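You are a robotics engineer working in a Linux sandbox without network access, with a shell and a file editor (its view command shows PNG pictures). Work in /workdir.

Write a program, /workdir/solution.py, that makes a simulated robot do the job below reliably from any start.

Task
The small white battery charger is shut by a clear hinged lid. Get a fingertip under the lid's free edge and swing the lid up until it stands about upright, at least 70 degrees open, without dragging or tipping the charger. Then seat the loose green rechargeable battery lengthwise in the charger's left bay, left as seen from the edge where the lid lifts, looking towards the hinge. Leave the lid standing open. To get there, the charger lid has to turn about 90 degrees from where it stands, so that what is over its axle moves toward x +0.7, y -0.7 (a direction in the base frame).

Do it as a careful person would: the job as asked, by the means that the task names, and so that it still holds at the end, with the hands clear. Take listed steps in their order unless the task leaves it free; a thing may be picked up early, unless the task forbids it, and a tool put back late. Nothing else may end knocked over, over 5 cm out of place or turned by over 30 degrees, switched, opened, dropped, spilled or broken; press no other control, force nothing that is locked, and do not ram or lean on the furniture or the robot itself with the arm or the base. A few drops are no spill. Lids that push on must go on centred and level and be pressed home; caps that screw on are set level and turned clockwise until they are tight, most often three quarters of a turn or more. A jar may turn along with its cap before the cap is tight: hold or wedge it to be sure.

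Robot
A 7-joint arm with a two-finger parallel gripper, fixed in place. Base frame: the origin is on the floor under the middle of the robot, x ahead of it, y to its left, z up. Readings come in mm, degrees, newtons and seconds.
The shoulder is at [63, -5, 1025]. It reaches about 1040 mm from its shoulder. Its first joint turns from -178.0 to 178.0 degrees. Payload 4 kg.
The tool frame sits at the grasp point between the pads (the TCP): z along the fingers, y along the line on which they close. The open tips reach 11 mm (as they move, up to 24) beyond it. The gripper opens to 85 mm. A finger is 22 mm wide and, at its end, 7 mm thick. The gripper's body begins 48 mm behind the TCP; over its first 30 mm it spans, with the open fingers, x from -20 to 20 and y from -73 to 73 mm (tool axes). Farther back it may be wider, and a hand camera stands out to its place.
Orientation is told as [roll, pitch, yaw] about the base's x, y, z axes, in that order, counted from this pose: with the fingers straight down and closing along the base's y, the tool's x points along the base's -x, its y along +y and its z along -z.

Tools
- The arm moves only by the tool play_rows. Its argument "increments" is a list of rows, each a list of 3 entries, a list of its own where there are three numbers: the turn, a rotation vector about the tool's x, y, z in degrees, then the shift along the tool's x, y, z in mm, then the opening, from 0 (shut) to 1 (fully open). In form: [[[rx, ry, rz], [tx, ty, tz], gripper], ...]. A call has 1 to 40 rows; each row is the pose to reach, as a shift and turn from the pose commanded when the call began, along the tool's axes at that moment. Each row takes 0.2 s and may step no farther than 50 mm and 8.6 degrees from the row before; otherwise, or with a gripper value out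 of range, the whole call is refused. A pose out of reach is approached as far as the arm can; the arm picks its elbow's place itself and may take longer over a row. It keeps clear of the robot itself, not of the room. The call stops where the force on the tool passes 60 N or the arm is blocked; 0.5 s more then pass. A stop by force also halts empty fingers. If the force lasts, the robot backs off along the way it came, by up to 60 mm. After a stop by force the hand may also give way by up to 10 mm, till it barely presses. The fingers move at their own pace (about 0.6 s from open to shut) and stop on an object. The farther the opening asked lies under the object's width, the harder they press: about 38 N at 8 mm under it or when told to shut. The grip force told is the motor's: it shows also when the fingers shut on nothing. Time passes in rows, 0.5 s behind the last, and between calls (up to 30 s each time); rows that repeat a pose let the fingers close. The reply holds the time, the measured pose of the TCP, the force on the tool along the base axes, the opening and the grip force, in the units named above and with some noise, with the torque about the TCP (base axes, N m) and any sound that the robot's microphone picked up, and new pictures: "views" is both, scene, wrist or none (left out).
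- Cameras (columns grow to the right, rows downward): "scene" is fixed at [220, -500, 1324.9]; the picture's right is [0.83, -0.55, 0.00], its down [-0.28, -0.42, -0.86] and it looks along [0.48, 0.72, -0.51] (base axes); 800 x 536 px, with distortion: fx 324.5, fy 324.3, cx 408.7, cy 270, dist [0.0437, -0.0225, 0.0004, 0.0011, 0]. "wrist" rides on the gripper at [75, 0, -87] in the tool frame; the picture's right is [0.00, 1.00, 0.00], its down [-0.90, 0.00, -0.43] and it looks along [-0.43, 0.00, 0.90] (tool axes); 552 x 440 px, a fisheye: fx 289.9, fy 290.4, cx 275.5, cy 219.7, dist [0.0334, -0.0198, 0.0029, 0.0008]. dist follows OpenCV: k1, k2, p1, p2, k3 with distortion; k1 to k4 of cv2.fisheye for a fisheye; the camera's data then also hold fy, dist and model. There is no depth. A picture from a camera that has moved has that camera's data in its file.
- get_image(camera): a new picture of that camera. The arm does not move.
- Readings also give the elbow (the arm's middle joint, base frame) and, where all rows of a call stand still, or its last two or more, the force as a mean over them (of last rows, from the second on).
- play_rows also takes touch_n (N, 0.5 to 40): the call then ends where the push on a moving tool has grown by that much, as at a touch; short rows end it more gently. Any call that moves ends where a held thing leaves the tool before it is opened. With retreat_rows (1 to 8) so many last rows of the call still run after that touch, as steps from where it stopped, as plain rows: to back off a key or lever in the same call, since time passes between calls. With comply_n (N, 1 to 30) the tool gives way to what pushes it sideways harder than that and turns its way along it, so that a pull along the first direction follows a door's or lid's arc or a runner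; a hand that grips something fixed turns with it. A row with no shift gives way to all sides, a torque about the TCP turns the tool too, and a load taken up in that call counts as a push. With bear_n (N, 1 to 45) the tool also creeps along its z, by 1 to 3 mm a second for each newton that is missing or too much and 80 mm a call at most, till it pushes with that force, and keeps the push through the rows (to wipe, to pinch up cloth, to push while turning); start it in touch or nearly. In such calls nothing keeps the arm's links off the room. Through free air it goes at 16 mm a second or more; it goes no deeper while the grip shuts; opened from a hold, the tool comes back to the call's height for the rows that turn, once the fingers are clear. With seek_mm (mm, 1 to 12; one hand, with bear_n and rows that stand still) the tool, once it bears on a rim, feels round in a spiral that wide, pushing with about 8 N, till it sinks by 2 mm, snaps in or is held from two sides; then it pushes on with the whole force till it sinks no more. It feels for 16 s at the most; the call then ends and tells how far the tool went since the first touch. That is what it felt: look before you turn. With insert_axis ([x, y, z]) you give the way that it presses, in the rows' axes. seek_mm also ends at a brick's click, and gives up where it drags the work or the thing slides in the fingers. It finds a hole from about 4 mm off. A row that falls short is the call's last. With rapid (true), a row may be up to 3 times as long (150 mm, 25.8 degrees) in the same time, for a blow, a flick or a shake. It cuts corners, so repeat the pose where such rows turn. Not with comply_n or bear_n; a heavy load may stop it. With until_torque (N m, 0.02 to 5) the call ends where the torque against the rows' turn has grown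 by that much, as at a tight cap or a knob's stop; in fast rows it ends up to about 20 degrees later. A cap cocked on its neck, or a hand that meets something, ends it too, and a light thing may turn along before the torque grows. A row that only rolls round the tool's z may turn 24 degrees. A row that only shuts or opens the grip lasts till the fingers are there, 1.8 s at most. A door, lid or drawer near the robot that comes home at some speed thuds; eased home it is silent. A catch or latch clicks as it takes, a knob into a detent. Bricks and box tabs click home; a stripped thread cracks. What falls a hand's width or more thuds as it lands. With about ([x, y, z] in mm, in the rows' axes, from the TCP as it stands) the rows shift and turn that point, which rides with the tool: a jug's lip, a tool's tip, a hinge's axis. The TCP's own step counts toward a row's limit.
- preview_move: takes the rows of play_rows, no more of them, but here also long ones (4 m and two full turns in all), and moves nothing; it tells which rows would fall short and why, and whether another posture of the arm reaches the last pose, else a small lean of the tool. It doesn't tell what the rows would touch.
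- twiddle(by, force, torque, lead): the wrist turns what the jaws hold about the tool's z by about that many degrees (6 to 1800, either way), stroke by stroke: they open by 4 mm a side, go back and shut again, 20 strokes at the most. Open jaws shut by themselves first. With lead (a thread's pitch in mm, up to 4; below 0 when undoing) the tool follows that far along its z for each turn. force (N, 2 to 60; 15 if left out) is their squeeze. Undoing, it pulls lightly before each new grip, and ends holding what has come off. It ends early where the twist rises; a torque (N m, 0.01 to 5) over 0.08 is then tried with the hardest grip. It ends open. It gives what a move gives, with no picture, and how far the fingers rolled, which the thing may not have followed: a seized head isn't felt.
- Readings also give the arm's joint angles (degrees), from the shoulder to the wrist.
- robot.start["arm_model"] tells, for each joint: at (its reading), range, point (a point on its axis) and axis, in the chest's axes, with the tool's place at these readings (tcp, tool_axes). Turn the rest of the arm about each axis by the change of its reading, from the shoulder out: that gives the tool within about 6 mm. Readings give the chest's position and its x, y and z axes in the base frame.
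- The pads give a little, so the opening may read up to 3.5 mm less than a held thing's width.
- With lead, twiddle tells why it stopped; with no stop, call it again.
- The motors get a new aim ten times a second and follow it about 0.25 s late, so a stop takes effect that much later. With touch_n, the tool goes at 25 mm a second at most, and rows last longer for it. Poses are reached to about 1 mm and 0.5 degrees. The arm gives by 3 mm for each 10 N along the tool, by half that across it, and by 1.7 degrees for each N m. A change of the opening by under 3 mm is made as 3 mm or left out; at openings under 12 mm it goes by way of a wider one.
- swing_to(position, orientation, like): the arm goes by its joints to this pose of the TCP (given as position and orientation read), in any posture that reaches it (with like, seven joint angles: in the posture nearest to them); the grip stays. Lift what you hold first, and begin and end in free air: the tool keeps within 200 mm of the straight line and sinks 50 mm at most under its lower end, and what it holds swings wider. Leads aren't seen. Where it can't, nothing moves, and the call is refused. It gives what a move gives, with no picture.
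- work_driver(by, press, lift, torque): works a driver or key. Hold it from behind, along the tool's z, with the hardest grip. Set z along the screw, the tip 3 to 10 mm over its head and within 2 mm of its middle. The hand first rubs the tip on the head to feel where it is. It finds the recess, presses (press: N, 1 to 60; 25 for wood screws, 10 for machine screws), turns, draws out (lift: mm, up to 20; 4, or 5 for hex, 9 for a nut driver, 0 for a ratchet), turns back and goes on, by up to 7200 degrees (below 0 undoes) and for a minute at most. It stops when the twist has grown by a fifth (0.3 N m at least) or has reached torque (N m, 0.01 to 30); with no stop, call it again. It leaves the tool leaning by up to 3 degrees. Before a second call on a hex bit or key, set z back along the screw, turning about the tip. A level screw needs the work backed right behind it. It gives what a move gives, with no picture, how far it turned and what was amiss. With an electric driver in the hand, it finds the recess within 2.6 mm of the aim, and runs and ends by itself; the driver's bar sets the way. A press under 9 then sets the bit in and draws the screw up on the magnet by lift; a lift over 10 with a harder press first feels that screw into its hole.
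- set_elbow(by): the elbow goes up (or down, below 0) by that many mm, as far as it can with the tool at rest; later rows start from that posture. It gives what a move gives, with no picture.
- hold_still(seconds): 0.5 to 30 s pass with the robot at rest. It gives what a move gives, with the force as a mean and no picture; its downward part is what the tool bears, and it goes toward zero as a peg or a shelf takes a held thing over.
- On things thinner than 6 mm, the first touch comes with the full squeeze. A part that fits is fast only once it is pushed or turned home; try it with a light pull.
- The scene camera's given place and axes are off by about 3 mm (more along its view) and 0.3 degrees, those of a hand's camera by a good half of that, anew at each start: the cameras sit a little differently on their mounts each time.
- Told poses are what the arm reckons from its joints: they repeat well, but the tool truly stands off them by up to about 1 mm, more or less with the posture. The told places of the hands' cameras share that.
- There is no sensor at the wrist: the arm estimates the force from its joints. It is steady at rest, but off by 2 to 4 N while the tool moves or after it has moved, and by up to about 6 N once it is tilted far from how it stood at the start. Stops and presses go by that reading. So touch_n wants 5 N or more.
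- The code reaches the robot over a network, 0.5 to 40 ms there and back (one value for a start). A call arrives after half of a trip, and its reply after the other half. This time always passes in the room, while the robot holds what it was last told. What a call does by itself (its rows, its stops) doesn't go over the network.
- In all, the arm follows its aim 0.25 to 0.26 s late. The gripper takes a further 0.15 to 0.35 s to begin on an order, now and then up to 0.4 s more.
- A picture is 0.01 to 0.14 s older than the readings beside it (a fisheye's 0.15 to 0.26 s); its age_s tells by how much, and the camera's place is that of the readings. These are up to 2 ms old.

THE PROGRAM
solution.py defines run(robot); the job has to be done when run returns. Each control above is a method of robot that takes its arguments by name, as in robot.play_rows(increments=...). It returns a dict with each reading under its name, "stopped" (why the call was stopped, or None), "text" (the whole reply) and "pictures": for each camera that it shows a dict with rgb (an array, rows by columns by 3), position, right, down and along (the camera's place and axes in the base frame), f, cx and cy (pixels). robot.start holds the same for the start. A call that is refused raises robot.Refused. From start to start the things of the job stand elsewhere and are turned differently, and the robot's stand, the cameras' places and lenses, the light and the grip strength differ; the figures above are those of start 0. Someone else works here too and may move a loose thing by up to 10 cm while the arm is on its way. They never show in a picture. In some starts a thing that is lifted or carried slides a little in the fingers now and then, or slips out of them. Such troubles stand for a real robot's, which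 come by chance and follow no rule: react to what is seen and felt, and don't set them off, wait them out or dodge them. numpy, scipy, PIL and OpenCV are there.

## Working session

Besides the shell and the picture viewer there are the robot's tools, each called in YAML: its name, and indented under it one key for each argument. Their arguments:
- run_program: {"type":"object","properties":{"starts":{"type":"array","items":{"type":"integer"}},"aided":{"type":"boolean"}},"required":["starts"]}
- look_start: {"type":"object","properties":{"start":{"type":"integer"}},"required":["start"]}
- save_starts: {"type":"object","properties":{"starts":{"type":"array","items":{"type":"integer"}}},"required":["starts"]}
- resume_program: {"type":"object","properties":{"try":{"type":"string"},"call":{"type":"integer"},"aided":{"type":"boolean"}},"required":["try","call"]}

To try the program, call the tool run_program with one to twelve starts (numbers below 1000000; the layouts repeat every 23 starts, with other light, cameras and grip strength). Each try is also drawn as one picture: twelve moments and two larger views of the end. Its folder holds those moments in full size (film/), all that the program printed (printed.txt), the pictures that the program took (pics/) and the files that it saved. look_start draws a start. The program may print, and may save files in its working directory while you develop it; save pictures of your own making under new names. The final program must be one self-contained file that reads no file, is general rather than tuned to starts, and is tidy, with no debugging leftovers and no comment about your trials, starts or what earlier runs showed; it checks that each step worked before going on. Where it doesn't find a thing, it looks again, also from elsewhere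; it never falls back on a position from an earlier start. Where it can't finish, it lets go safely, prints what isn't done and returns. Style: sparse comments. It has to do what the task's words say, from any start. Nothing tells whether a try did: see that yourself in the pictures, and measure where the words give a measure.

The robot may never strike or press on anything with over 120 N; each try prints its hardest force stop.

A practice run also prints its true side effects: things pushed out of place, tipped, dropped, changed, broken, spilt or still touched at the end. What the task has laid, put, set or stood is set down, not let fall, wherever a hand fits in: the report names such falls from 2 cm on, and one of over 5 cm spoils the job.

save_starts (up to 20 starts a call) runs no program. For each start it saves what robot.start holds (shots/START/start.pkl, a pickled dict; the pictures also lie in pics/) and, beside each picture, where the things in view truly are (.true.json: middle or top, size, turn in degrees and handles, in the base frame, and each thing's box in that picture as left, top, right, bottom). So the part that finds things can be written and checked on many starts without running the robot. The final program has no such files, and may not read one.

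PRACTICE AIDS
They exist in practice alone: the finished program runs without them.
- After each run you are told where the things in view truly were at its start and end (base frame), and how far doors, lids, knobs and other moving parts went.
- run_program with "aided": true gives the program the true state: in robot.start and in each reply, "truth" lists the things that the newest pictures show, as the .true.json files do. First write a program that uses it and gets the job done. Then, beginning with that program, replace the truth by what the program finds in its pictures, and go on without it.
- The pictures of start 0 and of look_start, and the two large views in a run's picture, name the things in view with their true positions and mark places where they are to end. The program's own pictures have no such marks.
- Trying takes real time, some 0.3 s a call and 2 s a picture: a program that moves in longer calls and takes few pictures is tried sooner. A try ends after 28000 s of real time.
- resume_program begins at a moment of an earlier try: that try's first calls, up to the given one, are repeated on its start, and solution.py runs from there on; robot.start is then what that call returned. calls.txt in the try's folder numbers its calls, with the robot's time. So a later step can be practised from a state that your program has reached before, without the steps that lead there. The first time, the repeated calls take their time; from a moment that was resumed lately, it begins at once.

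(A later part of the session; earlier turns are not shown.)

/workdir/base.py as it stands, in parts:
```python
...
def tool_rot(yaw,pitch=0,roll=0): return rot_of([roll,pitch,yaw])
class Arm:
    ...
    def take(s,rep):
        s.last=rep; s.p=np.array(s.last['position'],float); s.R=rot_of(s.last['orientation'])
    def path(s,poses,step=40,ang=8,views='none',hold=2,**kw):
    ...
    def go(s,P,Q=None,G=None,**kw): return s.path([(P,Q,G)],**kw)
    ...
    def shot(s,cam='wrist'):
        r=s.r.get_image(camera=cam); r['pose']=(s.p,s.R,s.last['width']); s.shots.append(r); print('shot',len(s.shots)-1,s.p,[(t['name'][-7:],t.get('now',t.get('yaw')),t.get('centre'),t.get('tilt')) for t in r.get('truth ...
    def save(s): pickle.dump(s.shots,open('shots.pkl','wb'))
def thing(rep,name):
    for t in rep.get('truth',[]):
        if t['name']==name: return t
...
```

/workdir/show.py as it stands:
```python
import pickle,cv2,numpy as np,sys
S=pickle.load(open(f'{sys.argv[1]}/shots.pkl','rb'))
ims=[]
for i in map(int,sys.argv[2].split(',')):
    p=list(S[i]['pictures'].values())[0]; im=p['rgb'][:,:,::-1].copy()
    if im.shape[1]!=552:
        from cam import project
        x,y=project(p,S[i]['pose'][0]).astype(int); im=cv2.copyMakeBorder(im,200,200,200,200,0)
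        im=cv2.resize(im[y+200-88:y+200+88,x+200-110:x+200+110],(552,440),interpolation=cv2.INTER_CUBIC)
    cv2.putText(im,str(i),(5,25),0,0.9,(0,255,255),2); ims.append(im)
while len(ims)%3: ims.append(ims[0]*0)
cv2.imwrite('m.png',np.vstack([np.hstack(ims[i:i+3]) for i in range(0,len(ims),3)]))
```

run_program:
  starts: [21]
  aided: true

```text
start 21: the program ran to its end; ended at 40 s after 34 calls; force stops 0; side effects: none; picture: runs/008_start21/film.png
truly, at the start (base frame, mm): charger lid middle [685.0, -127.0, 772.0], turned to -0.0 degrees (shut 0.0, open 105.0); rechargeable battery middle [651.0, -18.0, 747.0], turned 156.0 degrees; first charger bay top [699.0, -114.0, 754.0], turned -135.0 degrees
truly, at the end (base frame, mm): charger lid middle [715.0, -156.0, 808.0], turned to 95.7 degrees (shut 0.0, open 105.0); rechargeable battery middle [651.0, -18.0, 747.0], turned 156.0 degrees; first charger bay top [699.0, -115.0, 754.0], turned -135.0 degrees; sprung charger contact middle [681.0, -96.0, 760.0], slid to -0.0 (shut 0.0, open 3.0); sprung charger contact middle [655.0, -122.0, 760.0], slid to -0.0 (shut 0.0, open 3.0); battery charger middle [683.0, -124.0, 754.0], turned -135.0 degrees; charger cord middle [694.0, -245.0, 793.0]; long socket rail switch middle [606.0, -238.0, 784.0], turned to 12.0 degrees (shut -12.0, open 12.0); soldering iron middle [841.0, -190.0, 776.0], turned -45.0 degrees; charger plug middle [659.0, -291.0, 791.0], turned -135.0 degrees; alkaline battery middle [814.0, 29.0, 751.0], turned -45.0 degrees; iron cord middle [854.0, -112.0, 748.0]; alkaline battery middle [837.0, 44.0, 751.0], turned -45.0 degrees; iron rest middle [843.0, -192.0, 761.0], turned -135.0 degrees; blue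 battery tray middle [852.0, 67.0, 751.0], turned -135.0 degrees; fan switch middle [798.0, -283.0, 755.0], turned to -12.0 degrees (shut -12.0, open 12.0)
truly, parts that move: charger lid turns from 0 (shut) to 105 (open) degrees: -0 at the start, -0 to 95.7 on the way, 95.7 at the end; sprung charger contact slides from 0 (shut) to 3 (open) mm: -0 at the start, -0 to -0 on the way, -0 at the end; long socket rail switch turns from -12 (shut) to 12 (open) degrees: 12 at the start, 12 to 12 on the way, 12 at the end; fan switch turns from -12 (shut) to 12 (open) degrees: -12 at the start, -12 to -12 on the way, -12 at the end; fan rotor turns from 0 (shut) to 360 (open) degrees: -0 at the start, -0 to -0 on the way, -0 at the end
6.0, [651.0, -18.0, 747.0], 0), ('charger', -135.0, [683.0, -124.0, 754.0], 0)] F [0.4, 0.2, 0.9] w 84.8
shot 13 [659.9 -75.7 800.3] [('ger lid', 95.7, [715.0, -156.0, 808.0], None), ('battery', 156.0, [651.0, -18.0, 747.0], 0), ('charger', -135.0, [683.0, -124.0, 754.0], 0)] F [0.5, 1.0, 0.0] w 34.5
shot 14 [659.9 -75.7 800.3] [('ger lid', 95.7, [715.0, -156.0, 808.0], None), ('battery', 156.0, [651.0, -18.0, 747.0], 0), ('charger', -135.0, [683.0, -124.0, 754.0], 0)] F [0.5, 1.0, 0.0] w 34.5
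.
.
.
.
.
.
.
.
.
.
.
.
.
.
.
.
.
.
.
.
.
.
.
.
.
.
.
.
.
.
.
.
.
.
.
.
.
.
.
.
.
.
.
.
.
.
.
.
.
.
.
.
.
.
.
.
.
.
.
.
.
.
.
.
.
.
.
.
.
.
.
.
.
.
.
.
.
.
.
.
.
.
.
.
.
.
.
.
.
.
.
.
.
.
.
.
.
.
.
.
.
.
.
.
.
.
.
.
.
.
.
.
.
.
.
.
.
.
.
.
.
.
.
.
.
.
.
.
.
.
.
.
.
.
.
.
.
.
.
.
.
.
.
.
.
.
.
.
.
.
.
.
.
.
.
.
.
.
.
.
.
.
.
.
.
.
.
.
.
.
.
.
.
.
.
.
.
.
.
.
.
.
.
.
.
.
.
.
.
.
.
.
.
.
.
.
.
.
.
.
.
.
.
.
.
.
.
.
.
.
.
.
.
.
.
.
.
.
.
.
.
.
.
.
.
.
.
.
.
.
.
.
.
.
.
.
.
.
.
.
.
.
.
.
.
.
.
.
.
.
.
.
.
.
.
.
.
.
.
.
.
.
.
.
.
.
.
.
.
.
.
.
.
.
.
.
.
.
.
.
.
.
.
.
.
.
.
.
.
.
.
.
.
.
.
.
.
.
.
.
.
.
.
.
.
.
.
.
.
.
.
.
.
.
.
.
.
.
.
.
.
.
.
.
.
.
.
.
.
.
.
.
.
.
.
.
.
.
.
.
.
.
.
.
.
.
.
.
.
.
.
.
.
.
.
.
.
.
.
.
.
.
.
.
.
.
.
.
.
.
.
.
.
.
.
.
.
.
.
.
.
.
.
.
.
.
.
.
.
.
.
.
.
.
.
.
.
.
.
.
.
.
.
.
.
.
.
.
.
.
.
.
.
.
.
.
.
.
.
.
.
.
.
.
.
.
.
.
.
.
.
.
.
.
.
.
.
.
.
.
.
.
.
.
.
.
.
.
.
.
.
.
.
.
.
.
.
.
.
.
.
.
.
.
.
.
.
.
.
.
.
.
.
.
.
.
.
.
.
.
.
.
.
.
.
.
.
.
.
.
.
.
.
.
.
.
.
.
.
.
.
.
.
.
.
.
.
.
.
.
.
.
.
.
.
.
.
.
.
.
.
.
.
.
.
.
.
.
.
.
.
.
.
.
.
.
.
.
.
.
.
.
.
.
.
.
.
.
.
.
.
.
.
.
.
.
.
.
.
.
.
.
.
.
.
.
.
.
.
.
.
.
.
.
.
.
.
.
.
.
.
.
.
.
.
.
.
.
.
.
.
.
.
.
.
.
.
.
.
.
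.
.
.
.
.
.
.
.
.
.
.
.
.
.
.
.
.
.
.
.
.
.
.
.
.
.
.
.
.
.
.
.
.
.
.
.
.
.
.
.
.
.
.
.
.
.
.
.
.
.
.
.
.
.
.
.
.
.
.
.
.
.
.
.
.
.
.
.
.
.
.
.
.
.
.
.
.
.
.
.
.
.
.
.
.
.
.
.
.
.
.
.
.
.
.
.
.
.
.
.
.
.
.
.
.
.
.
.
.
.
.
.
.
.
.
.
.
.
.
.
.
.
.
.
.
.
.
.
.
.
.
.
.
.
.
.
.
.
.
.
.
.
.
.
.
.
.
.
.
.
.
.
.
.
.
.
.
.
.
.
.
.
.
.
.
.
.
.
.
.
.
.
.
.
.
.
.
.
.
.
.
.
.
.
.
.
.
.
.
.
.
.
.
.
.
.
.
.
.
.
.
.
.
.
.
.
.
.
.
.
.
.
.
.
.
.
.
.
.
.
.
.
.
.
.
.
.
.
.
.
.
.
.
.
.
.
.
.
.
.
.
.
.
.
.
.
.
.
.
.
.
.
.
.
.
.
.
.
.
.
.
.
.
.
.
.
.
.
.
.
.
.
.
.
.
.
.
.
.
.
.
.
.
.
.
.
.
.
.
.
.
.
.
.
.
.
.
.
.
.
.
.
.
.
.
.
.
.
.
.
.
.
.
.
.
.
.
.
.
.
.
.
.
.
.
.
.
.
.
.
.
.
.
.
.
.
.
.
.
.
.
.
.
.
.
.
.
.
.
.
.
.
.
.
.
.
.
.
.
.
.
.
.
.
.
.
.
.
.
.
.
.
.
.
.
.
.
.
.
.
.
.
.
.
.
.
.
.
.
.
.
.
.
.
.
.
.
.
.
.
```

```bash
cd /workdir; D=$(ls -d runs/*/ | tail -1); head -8 $D/printed.txt | cut -c1-250; python3 show.py $D 2,5,6,8,9,10,11,12,13
```

```text
 tip [-38.29   0.49 766.88] shot 0 [ 673.5 -114.7  802.6] [('ger lid', -0.0, [685.0, -127.0, 772.0], None), ('battery', 156.0, [651.0, -18.0, 747.0], 0), ('charger', -135.0, [682.0, -124.0, 754.0], 0)] F [0.7, 2.5, 0.8] w 85.2
 tip [-35.39  -0.87 766.34] shot 1 [ 674.7 -117.5  802.1] [('ger lid', -0.0, [685.0, -127.0, 772.0], None), ('battery', 156.0, [651.0, -18.0, 747.0], 0), ('charger', -135.0, [682.0, -124.0, 754.0], 0)] F [1.6, 2.5, -0.1] w 85.2
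 tip [-32.8    0.16 766.55] shot 2 [ 676.8 -118.9  802.4] [('ger lid', -0.0, [685.0, -127.0, 772.0], None), ('battery', 156.0, [651.0, -18.0, 747.0], 0), ('charger', -135.0, [682.0, -124.0, 754.0], 0)] F [1.1, 3.1, 0.8] w 85.2
 tip [-31.07   0.34 784.48] shot 3 [ 678.5 -119.9  820.2] [('ger lid', 12.2, [686.0, -128.0, 780.0], None), ('battery', 156.0, [651.0, -18.0, 747.0], 0), ('charger', -135.0, [683.0, -124.0, 754.0], 0)] F [-1.9, 2.6, -0.3] w 85.2
 tip [-26.86   0.1  776.95] shot 4 [ 681.  -123.1  812.8] [('ger lid', 12.2, [686.0, -128.0, 780.0], None), ('battery', 156.0, [651.0, -18.0, 747.0], 0), ('charger', -135.0, [683.0, -124.0, 754.0], 0)] F [-0.2, 2.2, 0.6] w 85.2
 tip [ 48.17   0.31 838.55] shot 5 [ 734.2 -176.   874.4] [('ger lid', 95.7, [715.0, -156.0, 808.0], None), ('battery', 156.0, [651.0, -18.0, 747.0], 0), ('charger', -135.0, [683.0, -124.0, 754.0], 0)] F [0.1, 2.0, 0.0] w 85.2
shot 6 [ 734.2 -176.   874.4] [('ger lid', 95.7, [715.0, -156.0, 808.0], None), ('battery', 156.0, [651.0, -18.0, 747.0], 0), ('charger', -135.0, [683.0, -124.0, 754.0], 0)] F [0.1, 2.0, 0.0] w 85.2
 tip [-10.99  -0.97 841.68] shot 7 [ 691.9 -134.9  877.4] [('ger lid', 95.7, [715.0, -156.0, 808.0], None), ('battery', 156.0, [651.0, -18.0, 747.0], 0), ('charger', -135.0, [683.0, -124.0, 754.0], 0)] F [-0.3, 1.7, 0.5] w 85.2
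```

View /workdir/m.png

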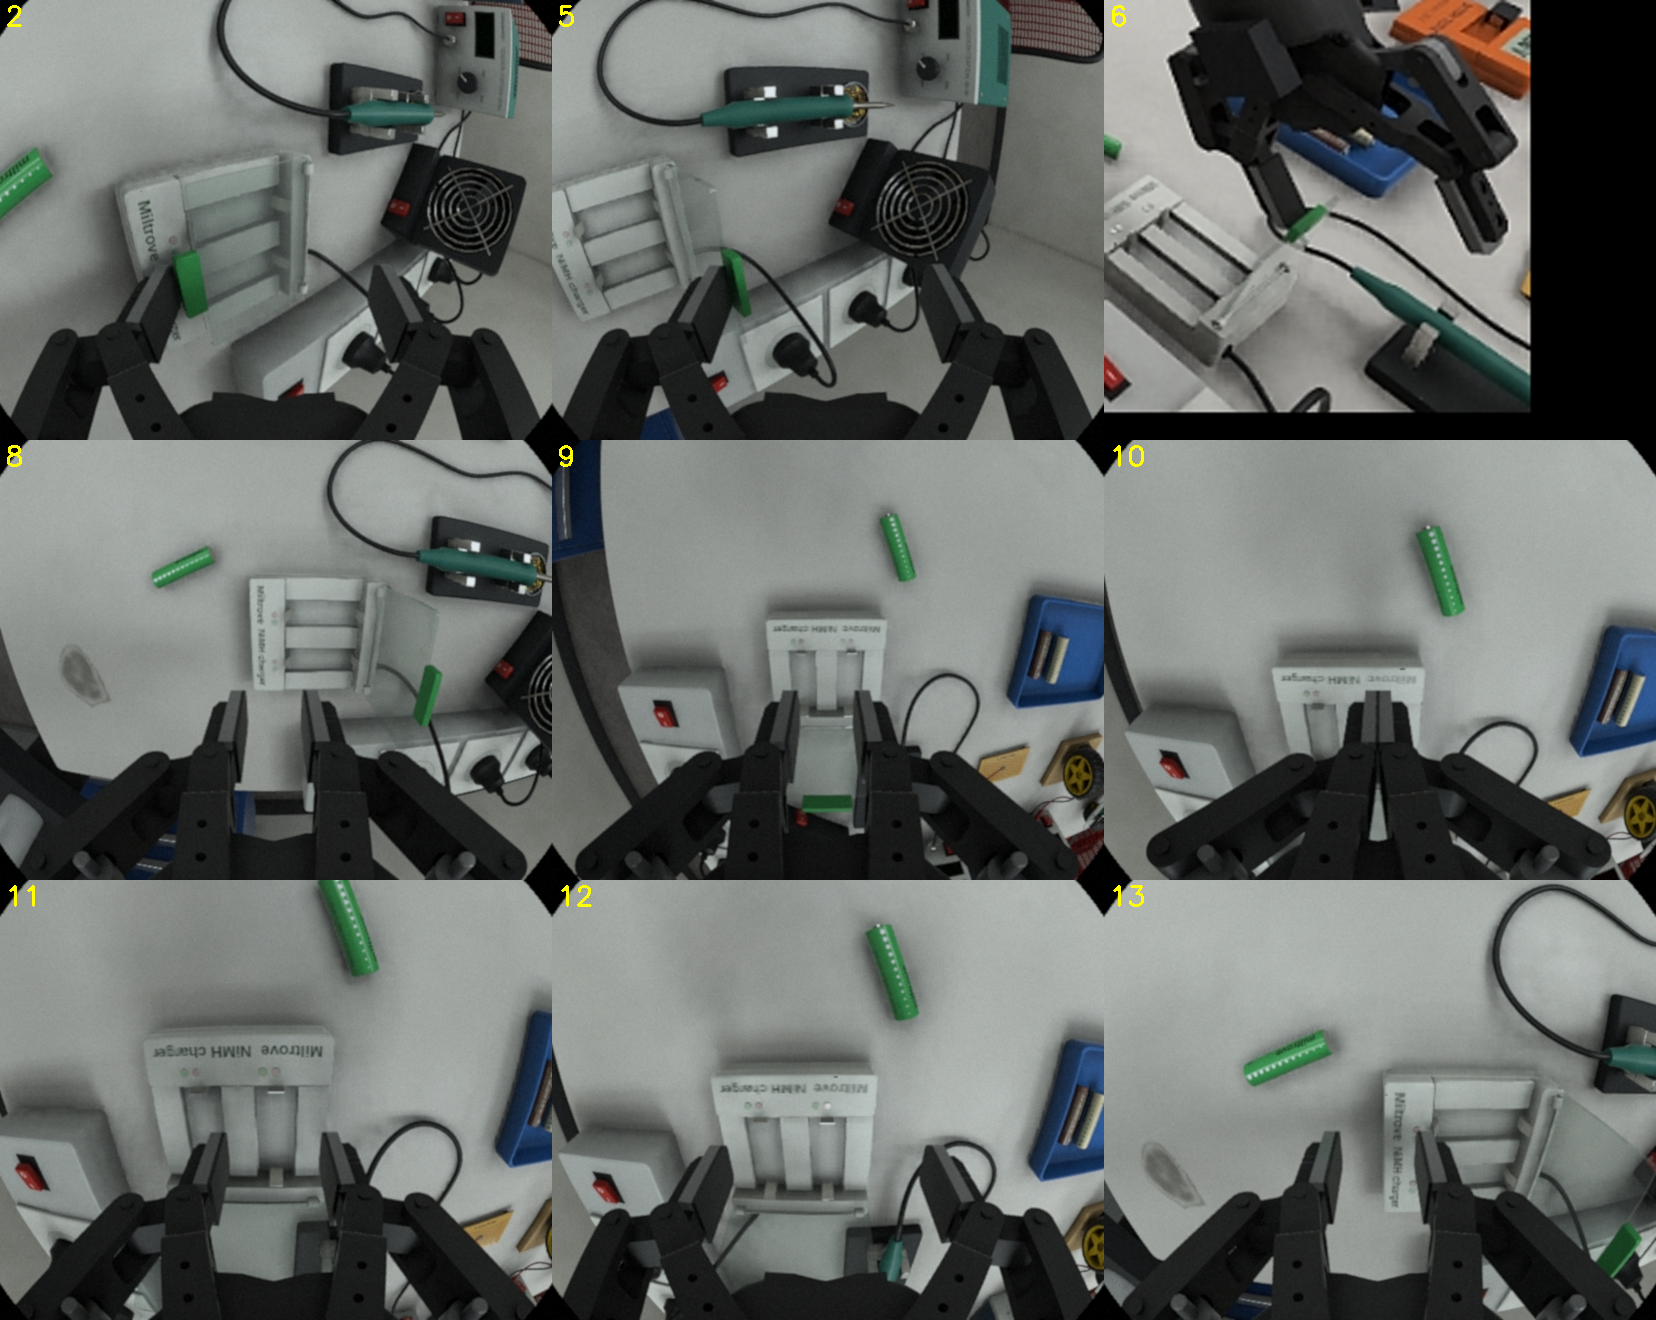

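```bash
cd /workdir; python3 - <<'E'
import pickle,numpy as np,cv2
from cam import *
S=pickle.load(open('runs/008_start21/shots.pkl','rb'))
def crop(i,x0,y0,w=130,h=150,k=4):
    p=S[i]['pictures']['wrist']
    im=p['rgb'][y0:y0+h,x0:x0+w,::-1]
    im=cv2.resize(im,None,fx=k,fy=k,interpolation=cv2.INTER_CUBIC)
    im=np.clip((im.astype(float)-60)*2,0,255).astype(np.uint8)
    cv2.putText(im,f'{i} {x0},{y0}',(5,25),0,0.8,(0,255,255),2)
    return im
cv2.imwrite('m.png',np.hstack([crop(11,200,180),crop(12,200,195),crop(13,320,185),crop(8,265,125)]))
E
```

```text
(no output)
```

View /workdir/m.png

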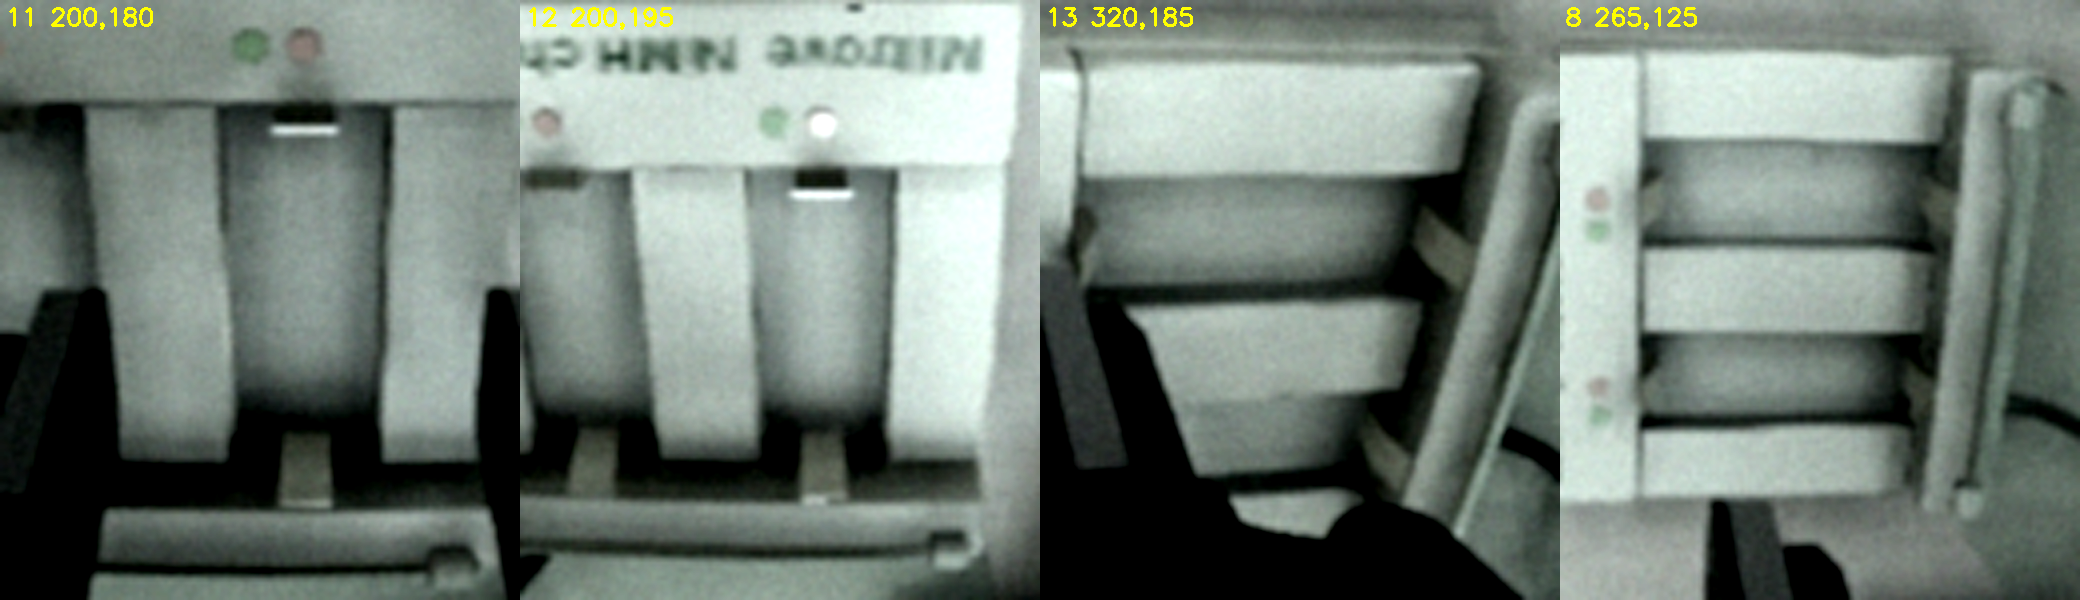

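```bash
cd /workdir; cat >> base.py <<'E'
import builtins
def print(*a,**k):
    with open('log.txt','a') as f: builtins.print(*a,file=f,**k)
E
cat base.py > solution.py; cat >> solution.py <<'E'
def run(robot):
    a=Arm(robot)
    lid=thing(robot.start,'charger lid'); bat=thing(robot.start,'rechargeable battery')
    piv=np.array([711,-153,771.]); c=piv-41*u; c[2]=0
    W=lambda U,V,z: c+U*u+V*v+z*Z
    b=np.array(bat['centre']); yaw=bat['yaw']-360
    a.go(b+Z*120,tool_rot(-135),0.45)
    a.go(b+Z*70,tool_rot(yaw)); a.shot()
    a.go(b+Z*40,tool_rot(yaw)); a.shot()
    a.go(b+Z*21,tool_rot(yaw),step=8); a.shot()
    a.go(a.p,None,0,hold=4); print(a.last['text']); a.shot()
    a.go(b+Z*55,tool_rot(yaw),step=15); a.shot()
    a.go(W(-60,18,802),tool_rot(-45)); a.shot()
    a.go(W(5,18,802),tool_rot(-45)); a.shot()
    for z in (794,790,787,785,783.5):
        a.go(W(5.5,18,z),tool_rot(-45),step=2); a.shot()
    print(a.shots[-1]['truth'])
    a.go(a.p,None,0.3,hold=4); a.shot(); print(a.shots[-1]['truth'])
    a.go(W(5,18,810),tool_rot(-45),0.3); a.shot()
    a.go(W(-5,18,810),tool_rot(-45),0,hold=4)
    a.go(W(-5,18,795),tool_rot(-45),0); a.shot()
    a.go(W(-5,18,778),tool_rot(-45),0,step=1,touch_n=15); print(a.last['text']); a.shot(); print(a.shots[-1]['truth'])
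    a.go(W(-5,18,820),tool_rot(-45),0); a.go(W(0,18,820),tool_rot(-45),1,hold=4); a.shot(); print(a.shots[-1]['truth'])
    a.save()
E
cat runs/008_start21/calls.txt | sed -n 14,20p
```

```text
14 21.7 s play_rows
15 21.8 s get_image
16 21.8 s get_image
17 23.1 s play_rows
18 23.2 s get_image
19 25.1 s play_rows
20 26.5 s play_rows
```

resume_program:
  try: "runs/008_start21"
  call: 20
  aided: true

```text
start 21: the program ran to its end; ended at 63 s after 37 calls; force stops 0; side effects: none; picture: runs/009_start21/film.png
truly, at the start (base frame, mm): charger lid middle [685.0, -127.0, 772.0], turned to -0.0 degrees (shut 0.0, open 105.0); rechargeable battery middle [651.0, -18.0, 747.0], turned 156.0 degrees; first charger bay top [699.0, -114.0, 754.0], turned -135.0 degrees
truly, at the end (base frame, mm): charger lid middle [718.0, -153.0, 808.0], turned to 95.7 degrees (shut 0.0, open 105.0); rechargeable battery middle [702.0, -113.0, 761.0], turned -45.0 degrees; first charger bay top [703.0, -112.0, 754.0], turned -135.0 degrees; sprung charger contact middle [684.0, -93.0, 760.0], slid to 1.2 (shut 0.0, open 3.0); battery charger middle [686.0, -121.0, 754.0], turned -135.0 degrees; sprung charger contact middle [659.0, -119.0, 760.0], slid to -0.0 (shut 0.0, open 3.0); charger cord middle [695.0, -244.0, 793.0]; soldering iron middle [841.0, -190.0, 776.0], turned -45.0 degrees; long socket rail switch middle [606.0, -238.0, 784.0], turned to 12.0 degrees (shut -12.0, open 12.0); iron cord middle [854.0, -112.0, 748.0]; iron rest middle [843.0, -192.0, 761.0], turned -135.0 degrees; charger plug middle [659.0, -291.0, 791.0], turned -135.0 degrees; alkaline battery middle [814.0, 29.0, 751.0], turned -45.0 degrees; alkaline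 battery middle [837.0, 44.0, 751.0], turned -45.0 degrees; fume fan middle [832.0, -314.0, 805.0], turned -170.0 degrees; fan plug middle [724.0, -356.0, 791.0], turned -135.0 degrees
truly, parts that move: charger lid turns from 0 (shut) to 105 (open) degrees: -0 at the start, -0 to 95.7 on the way, 95.7 at the end; sprung charger contact slides from 0 (shut) to 3 (open) mm: -0 at the start, -0 to 1.2 on the way, -0 at the end; long socket rail switch turns from -12 (shut) to 12 (open) degrees: 12 at the start, 12 to 12 on the way, 12 at the end; fan switch turns from -12 (shut) to 12 (open) degrees: -12 at the start, -12 to -12 on the way, -12 at the end
```

```bash
cd /workdir; D=$(ls -d runs/*/ | tail -1); grep -E "^shot|HEARD|STOP|^posi|^contact|^width" $D/log.txt | sed "s/('ger lid[^)]*), //" | cut -c1-200; grep -o "'sprung charger contact'[^}]*" $D/log.txt | grep -o "centre[^]]*\|now[^,]*" | paste - -;  python3 show.py $D 0,2,4,5,6,11,13,15,16
```

```text
shot 0 [650.9 -18.  816.8] [('battery', 156.0, [651.0, -18.0, 747.0], 0), ('charger', -135.0, [683.0, -124.0, 754.0], 0)] F [0.6, 0.0, 0.4] w 38.5
shot 1 [651.5 -17.8 786.6] [('battery', 156.0, [651.0, -18.0, 747.0], 0), ('charger', -135.0, [683.0, -124.0, 754.0], 0)] F [-0.6, 1.0, -0.5] w 38.5
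shot 2 [650.7 -18.3 768.9] [('battery', 156.0, [651.0, -18.0, 747.0], 0), ('charger', -135.0, [683.0, -124.0, 754.0], 0)] F [-0.4, -0.3, 0.3] w 38.5
position: [650.8, -18.3, 769.0]
contact_force: [-0.1, -0.5, 0.6]
width: 14.0
shot 3 [650.8 -18.3 769. ] [('battery', 157.0, [651.0, -18.0, 747.0], 0), ('charger', -135.0, [683.0, -124.0, 754.0], 0)] F [-0.1, -0.5, 0.6] w 14.0
shot 4 [650.6 -18.2 801.9] [('battery', 156.0, [651.0, -18.0, 780.0], 0), ('charger', -135.0, [683.0, -124.0, 754.0], 0)] F [0.9, 1.1, -0.8] w 14.0
shot 5 [652.1 -68.1 801.5] [('battery', -45.0, [652.0, -68.0, 780.0], 0), ('charger', -135.0, [683.0, -124.0, 754.0], 0)] F [-0.4, -0.1, -0.6] w 14.0
shot 6 [ 698.8 -115.1  801.9] [('battery', -45.0, [699.0, -115.0, 780.0], 0), ('charger', -135.0, [683.0, -124.0, 754.0], 0)] F [-0.8, 1.3, 0.0] w 14.0
shot 7 [ 698.9 -114.9  794.2] [('battery', -45.0, [699.0, -115.0, 772.0], 0), ('charger', -135.0, [683.0, -124.0, 754.0], 0)] F [0.5, 1.1, 0.3] w 14.0
shot 8 [ 698.3 -115.4  790.9] [('battery', -45.0, [699.0, -116.0, 769.0], 0), ('charger', -135.0, [683.0, -124.0, 754.0], 0)] F [0.8, 0.3, 0.6] w 14.0
shot 9 [ 698.5 -115.3  786.8] [('battery', -45.0, [699.0, -115.0, 765.0], 0), ('charger', -135.0, [683.0, -124.0, 754.0], 0)] F [1.0, 0.1, 1.4] w 14.0
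shot 10 [ 698.4 -115.2  785.1] [('battery', -45.0, [699.0, -115.0, 763.0], 0), ('charger', -135.0, [683.0, -124.0, 754.0], 0)] F [0.7, 1.0, 0.4] w 14.0
shot 11 [ 699.2 -115.   784.2] [('battery', -45.0, [699.0, -115.0, 762.0], 0), ('charger', -135.0, [683.0, -124.0, 754.0], 0)] F [-0.6, 1.1, 2.1] w 14.0
shot 12 [ 699.3 -115.1  783.7] [('battery', -45.0, [702.0, -113.0, 762.0], 0), ('charger', -135.0, [686.0, -121.0, 754.0], 0)] F [0.4, 1.6, 1.2] w 26.0
shot 13 [ 697.9 -114.   809.6] [('battery', -45.0, [702.0, -113.0, 762.0], 0), ('charger', -135.0, [686.0, -121.0, 754.0], 0)] F [0.3, -0.4, -0.2] w 26.0
shot 14 [ 691.8 -107.7  794.7] [('battery', -45.0, [702.0, -113.0, 762.0], 1), ('charger', -135.0, [686.0, -121.0, 754.0], 0)] F [0.7, -0.7, 0.2] w 0.0
STOP stopped in row 15: the force on the tool changed by as much as was asked; the commanded pose now lies on the row's line, as far along as the tool got
position: [691.4, -107.8, 792.0]
contact_force: [-0.4, 0.1, 1.6]
width: 0.0
shot 15 [ 691.4 -107.8  792. ] [('battery', -46.0, [702.0, -113.0, 761.0], 1), ('charger', -135.0, [686.0, -121.0, 754.0], 0)] F [-0.4, 0.1, 1.6] w 0.0
shot 16 [ 694.6 -111.4  819.6] [('battery', -45.0, [702.0, -113.0, 761.0], 1), ('charger', -135.0, [686.0, -121.0, 754.0], 0)] F [0.3, -0.4, -0.5] w 85.2
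centre': [681.0, -95.0, 760.0	now': 1.2
centre': [656.0, -122.0, 760.0	now': -0.0
centre': [684.0, -93.0, 760.0	now': 1.2
centre': [659.0, -119.0, 760.0	now': -0.0
centre': [684.0, -93.0, 760.0	now': 1.2
centre': [659.0, -119.0, 760.0	now': -0.0
centre': [684.0, -93.0, 760.0	now': 1.2
centre': [659.0, -119.0, 760.0	now': -0.0
```

View /workdir/m.png

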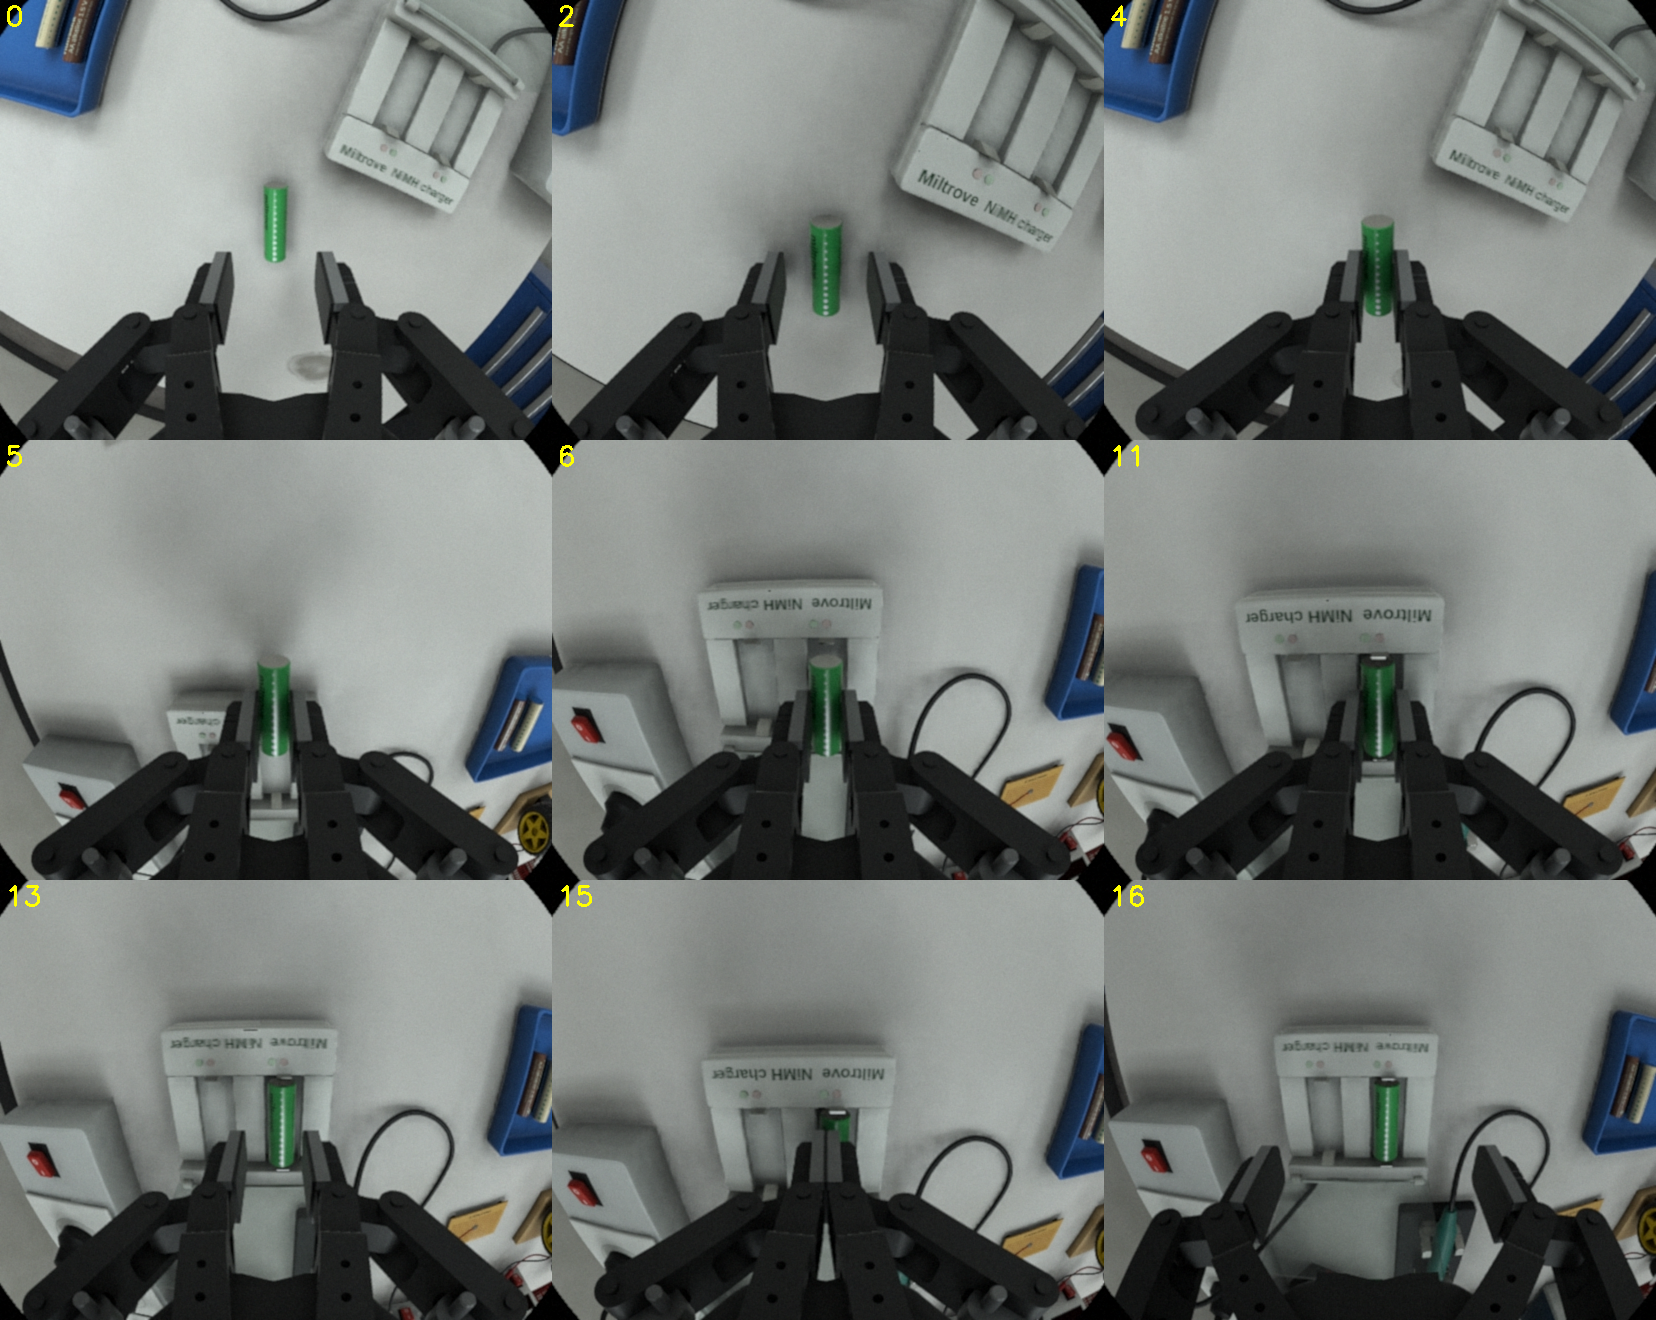

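```bash
cd /workdir; cat base.py > solution.py; cat >> solution.py <<'E'
def wrap(a): return (a+180)%360-180
def yaw_of(R): return np.degrees(np.arctan2(-R[0,1],R[1,1]))
def az(p): return np.degrees(np.arctan2(p[1],p[0]-60))
def goyaw(a,P,yaw,G=None):
    y0=yaw_of(a.R); j7=a.last['joint angles'][6]
    q0=j7+wrap(180+y0-az(a.p)-j7); q1=wrap(180+yaw-az(P))
    d=q1-q0+az(P)-az(a.p); n=int(abs(d)//60)+1
    a.path([(a.p+(P-a.p)*i/n,tool_rot(y0+d*i/n),G) for i in range(1,n+1)],hold=3)
def run(robot):
    a=Arm(robot)
    lid=thing(robot.start,'charger lid')
    piv=np.array(lid['pivot']); c=piv-41*u; c[2]=0
    W=lambda U,V,z: c+U*u+V*v+z*Z
    r=robot.swing_to(position=[620,0,1000],orientation=[0,0,-45],like=[0,35,0,65,0,80,135]); a.take(r); a.take(robot.hold_still(seconds=0.5)); a.shot()
    goyaw(a,W(-30,0,835),-45,1); a.shot()
    goyaw(a,W(-30,0,835),-135,1); a.shot()
    th=np.radians(40)
    zt=np.sin(th)*u-np.cos(th)*Z; yt=np.cos(th)*u+np.sin(th)*Z
    R=np.column_stack([np.cross(yt,zt),yt,zt]); L0=np.array([0,-42.6,11]); L=R@L0
    a.go(W(-50,0,800)-L,R,1,hold=3); a.shot(); print(a.last['joint angles'])
    a.go(W(-40,0,772)-L,R,1,step=8,hold=3); a.shot()
    a.go(W(-60,0,810)-L,R,1)
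    a.go(W(-100,0,880),tool_rot(-135),1)
    goyaw(a,W(-190,80,1000),-135); r=a.shot()
    bat=thing(r,'rechargeable battery'); b=np.array(bat['centre'])
    ys=sorted([bat['yaw']+90*k for k in range(4)],key=lambda y:wrap(180+y-az(b)))
    goyaw(a,b+Z*130,ys[0])
    for y in ys:
        goyaw(a,b+Z*60,y,0.45); a.shot(); print(a.last['joint angles'],a.last['elbow'],wrap(yaw_of(a.R)-y))
    a.go(b+Z*200)
    a.save()
E
```

```text
(no output)
```

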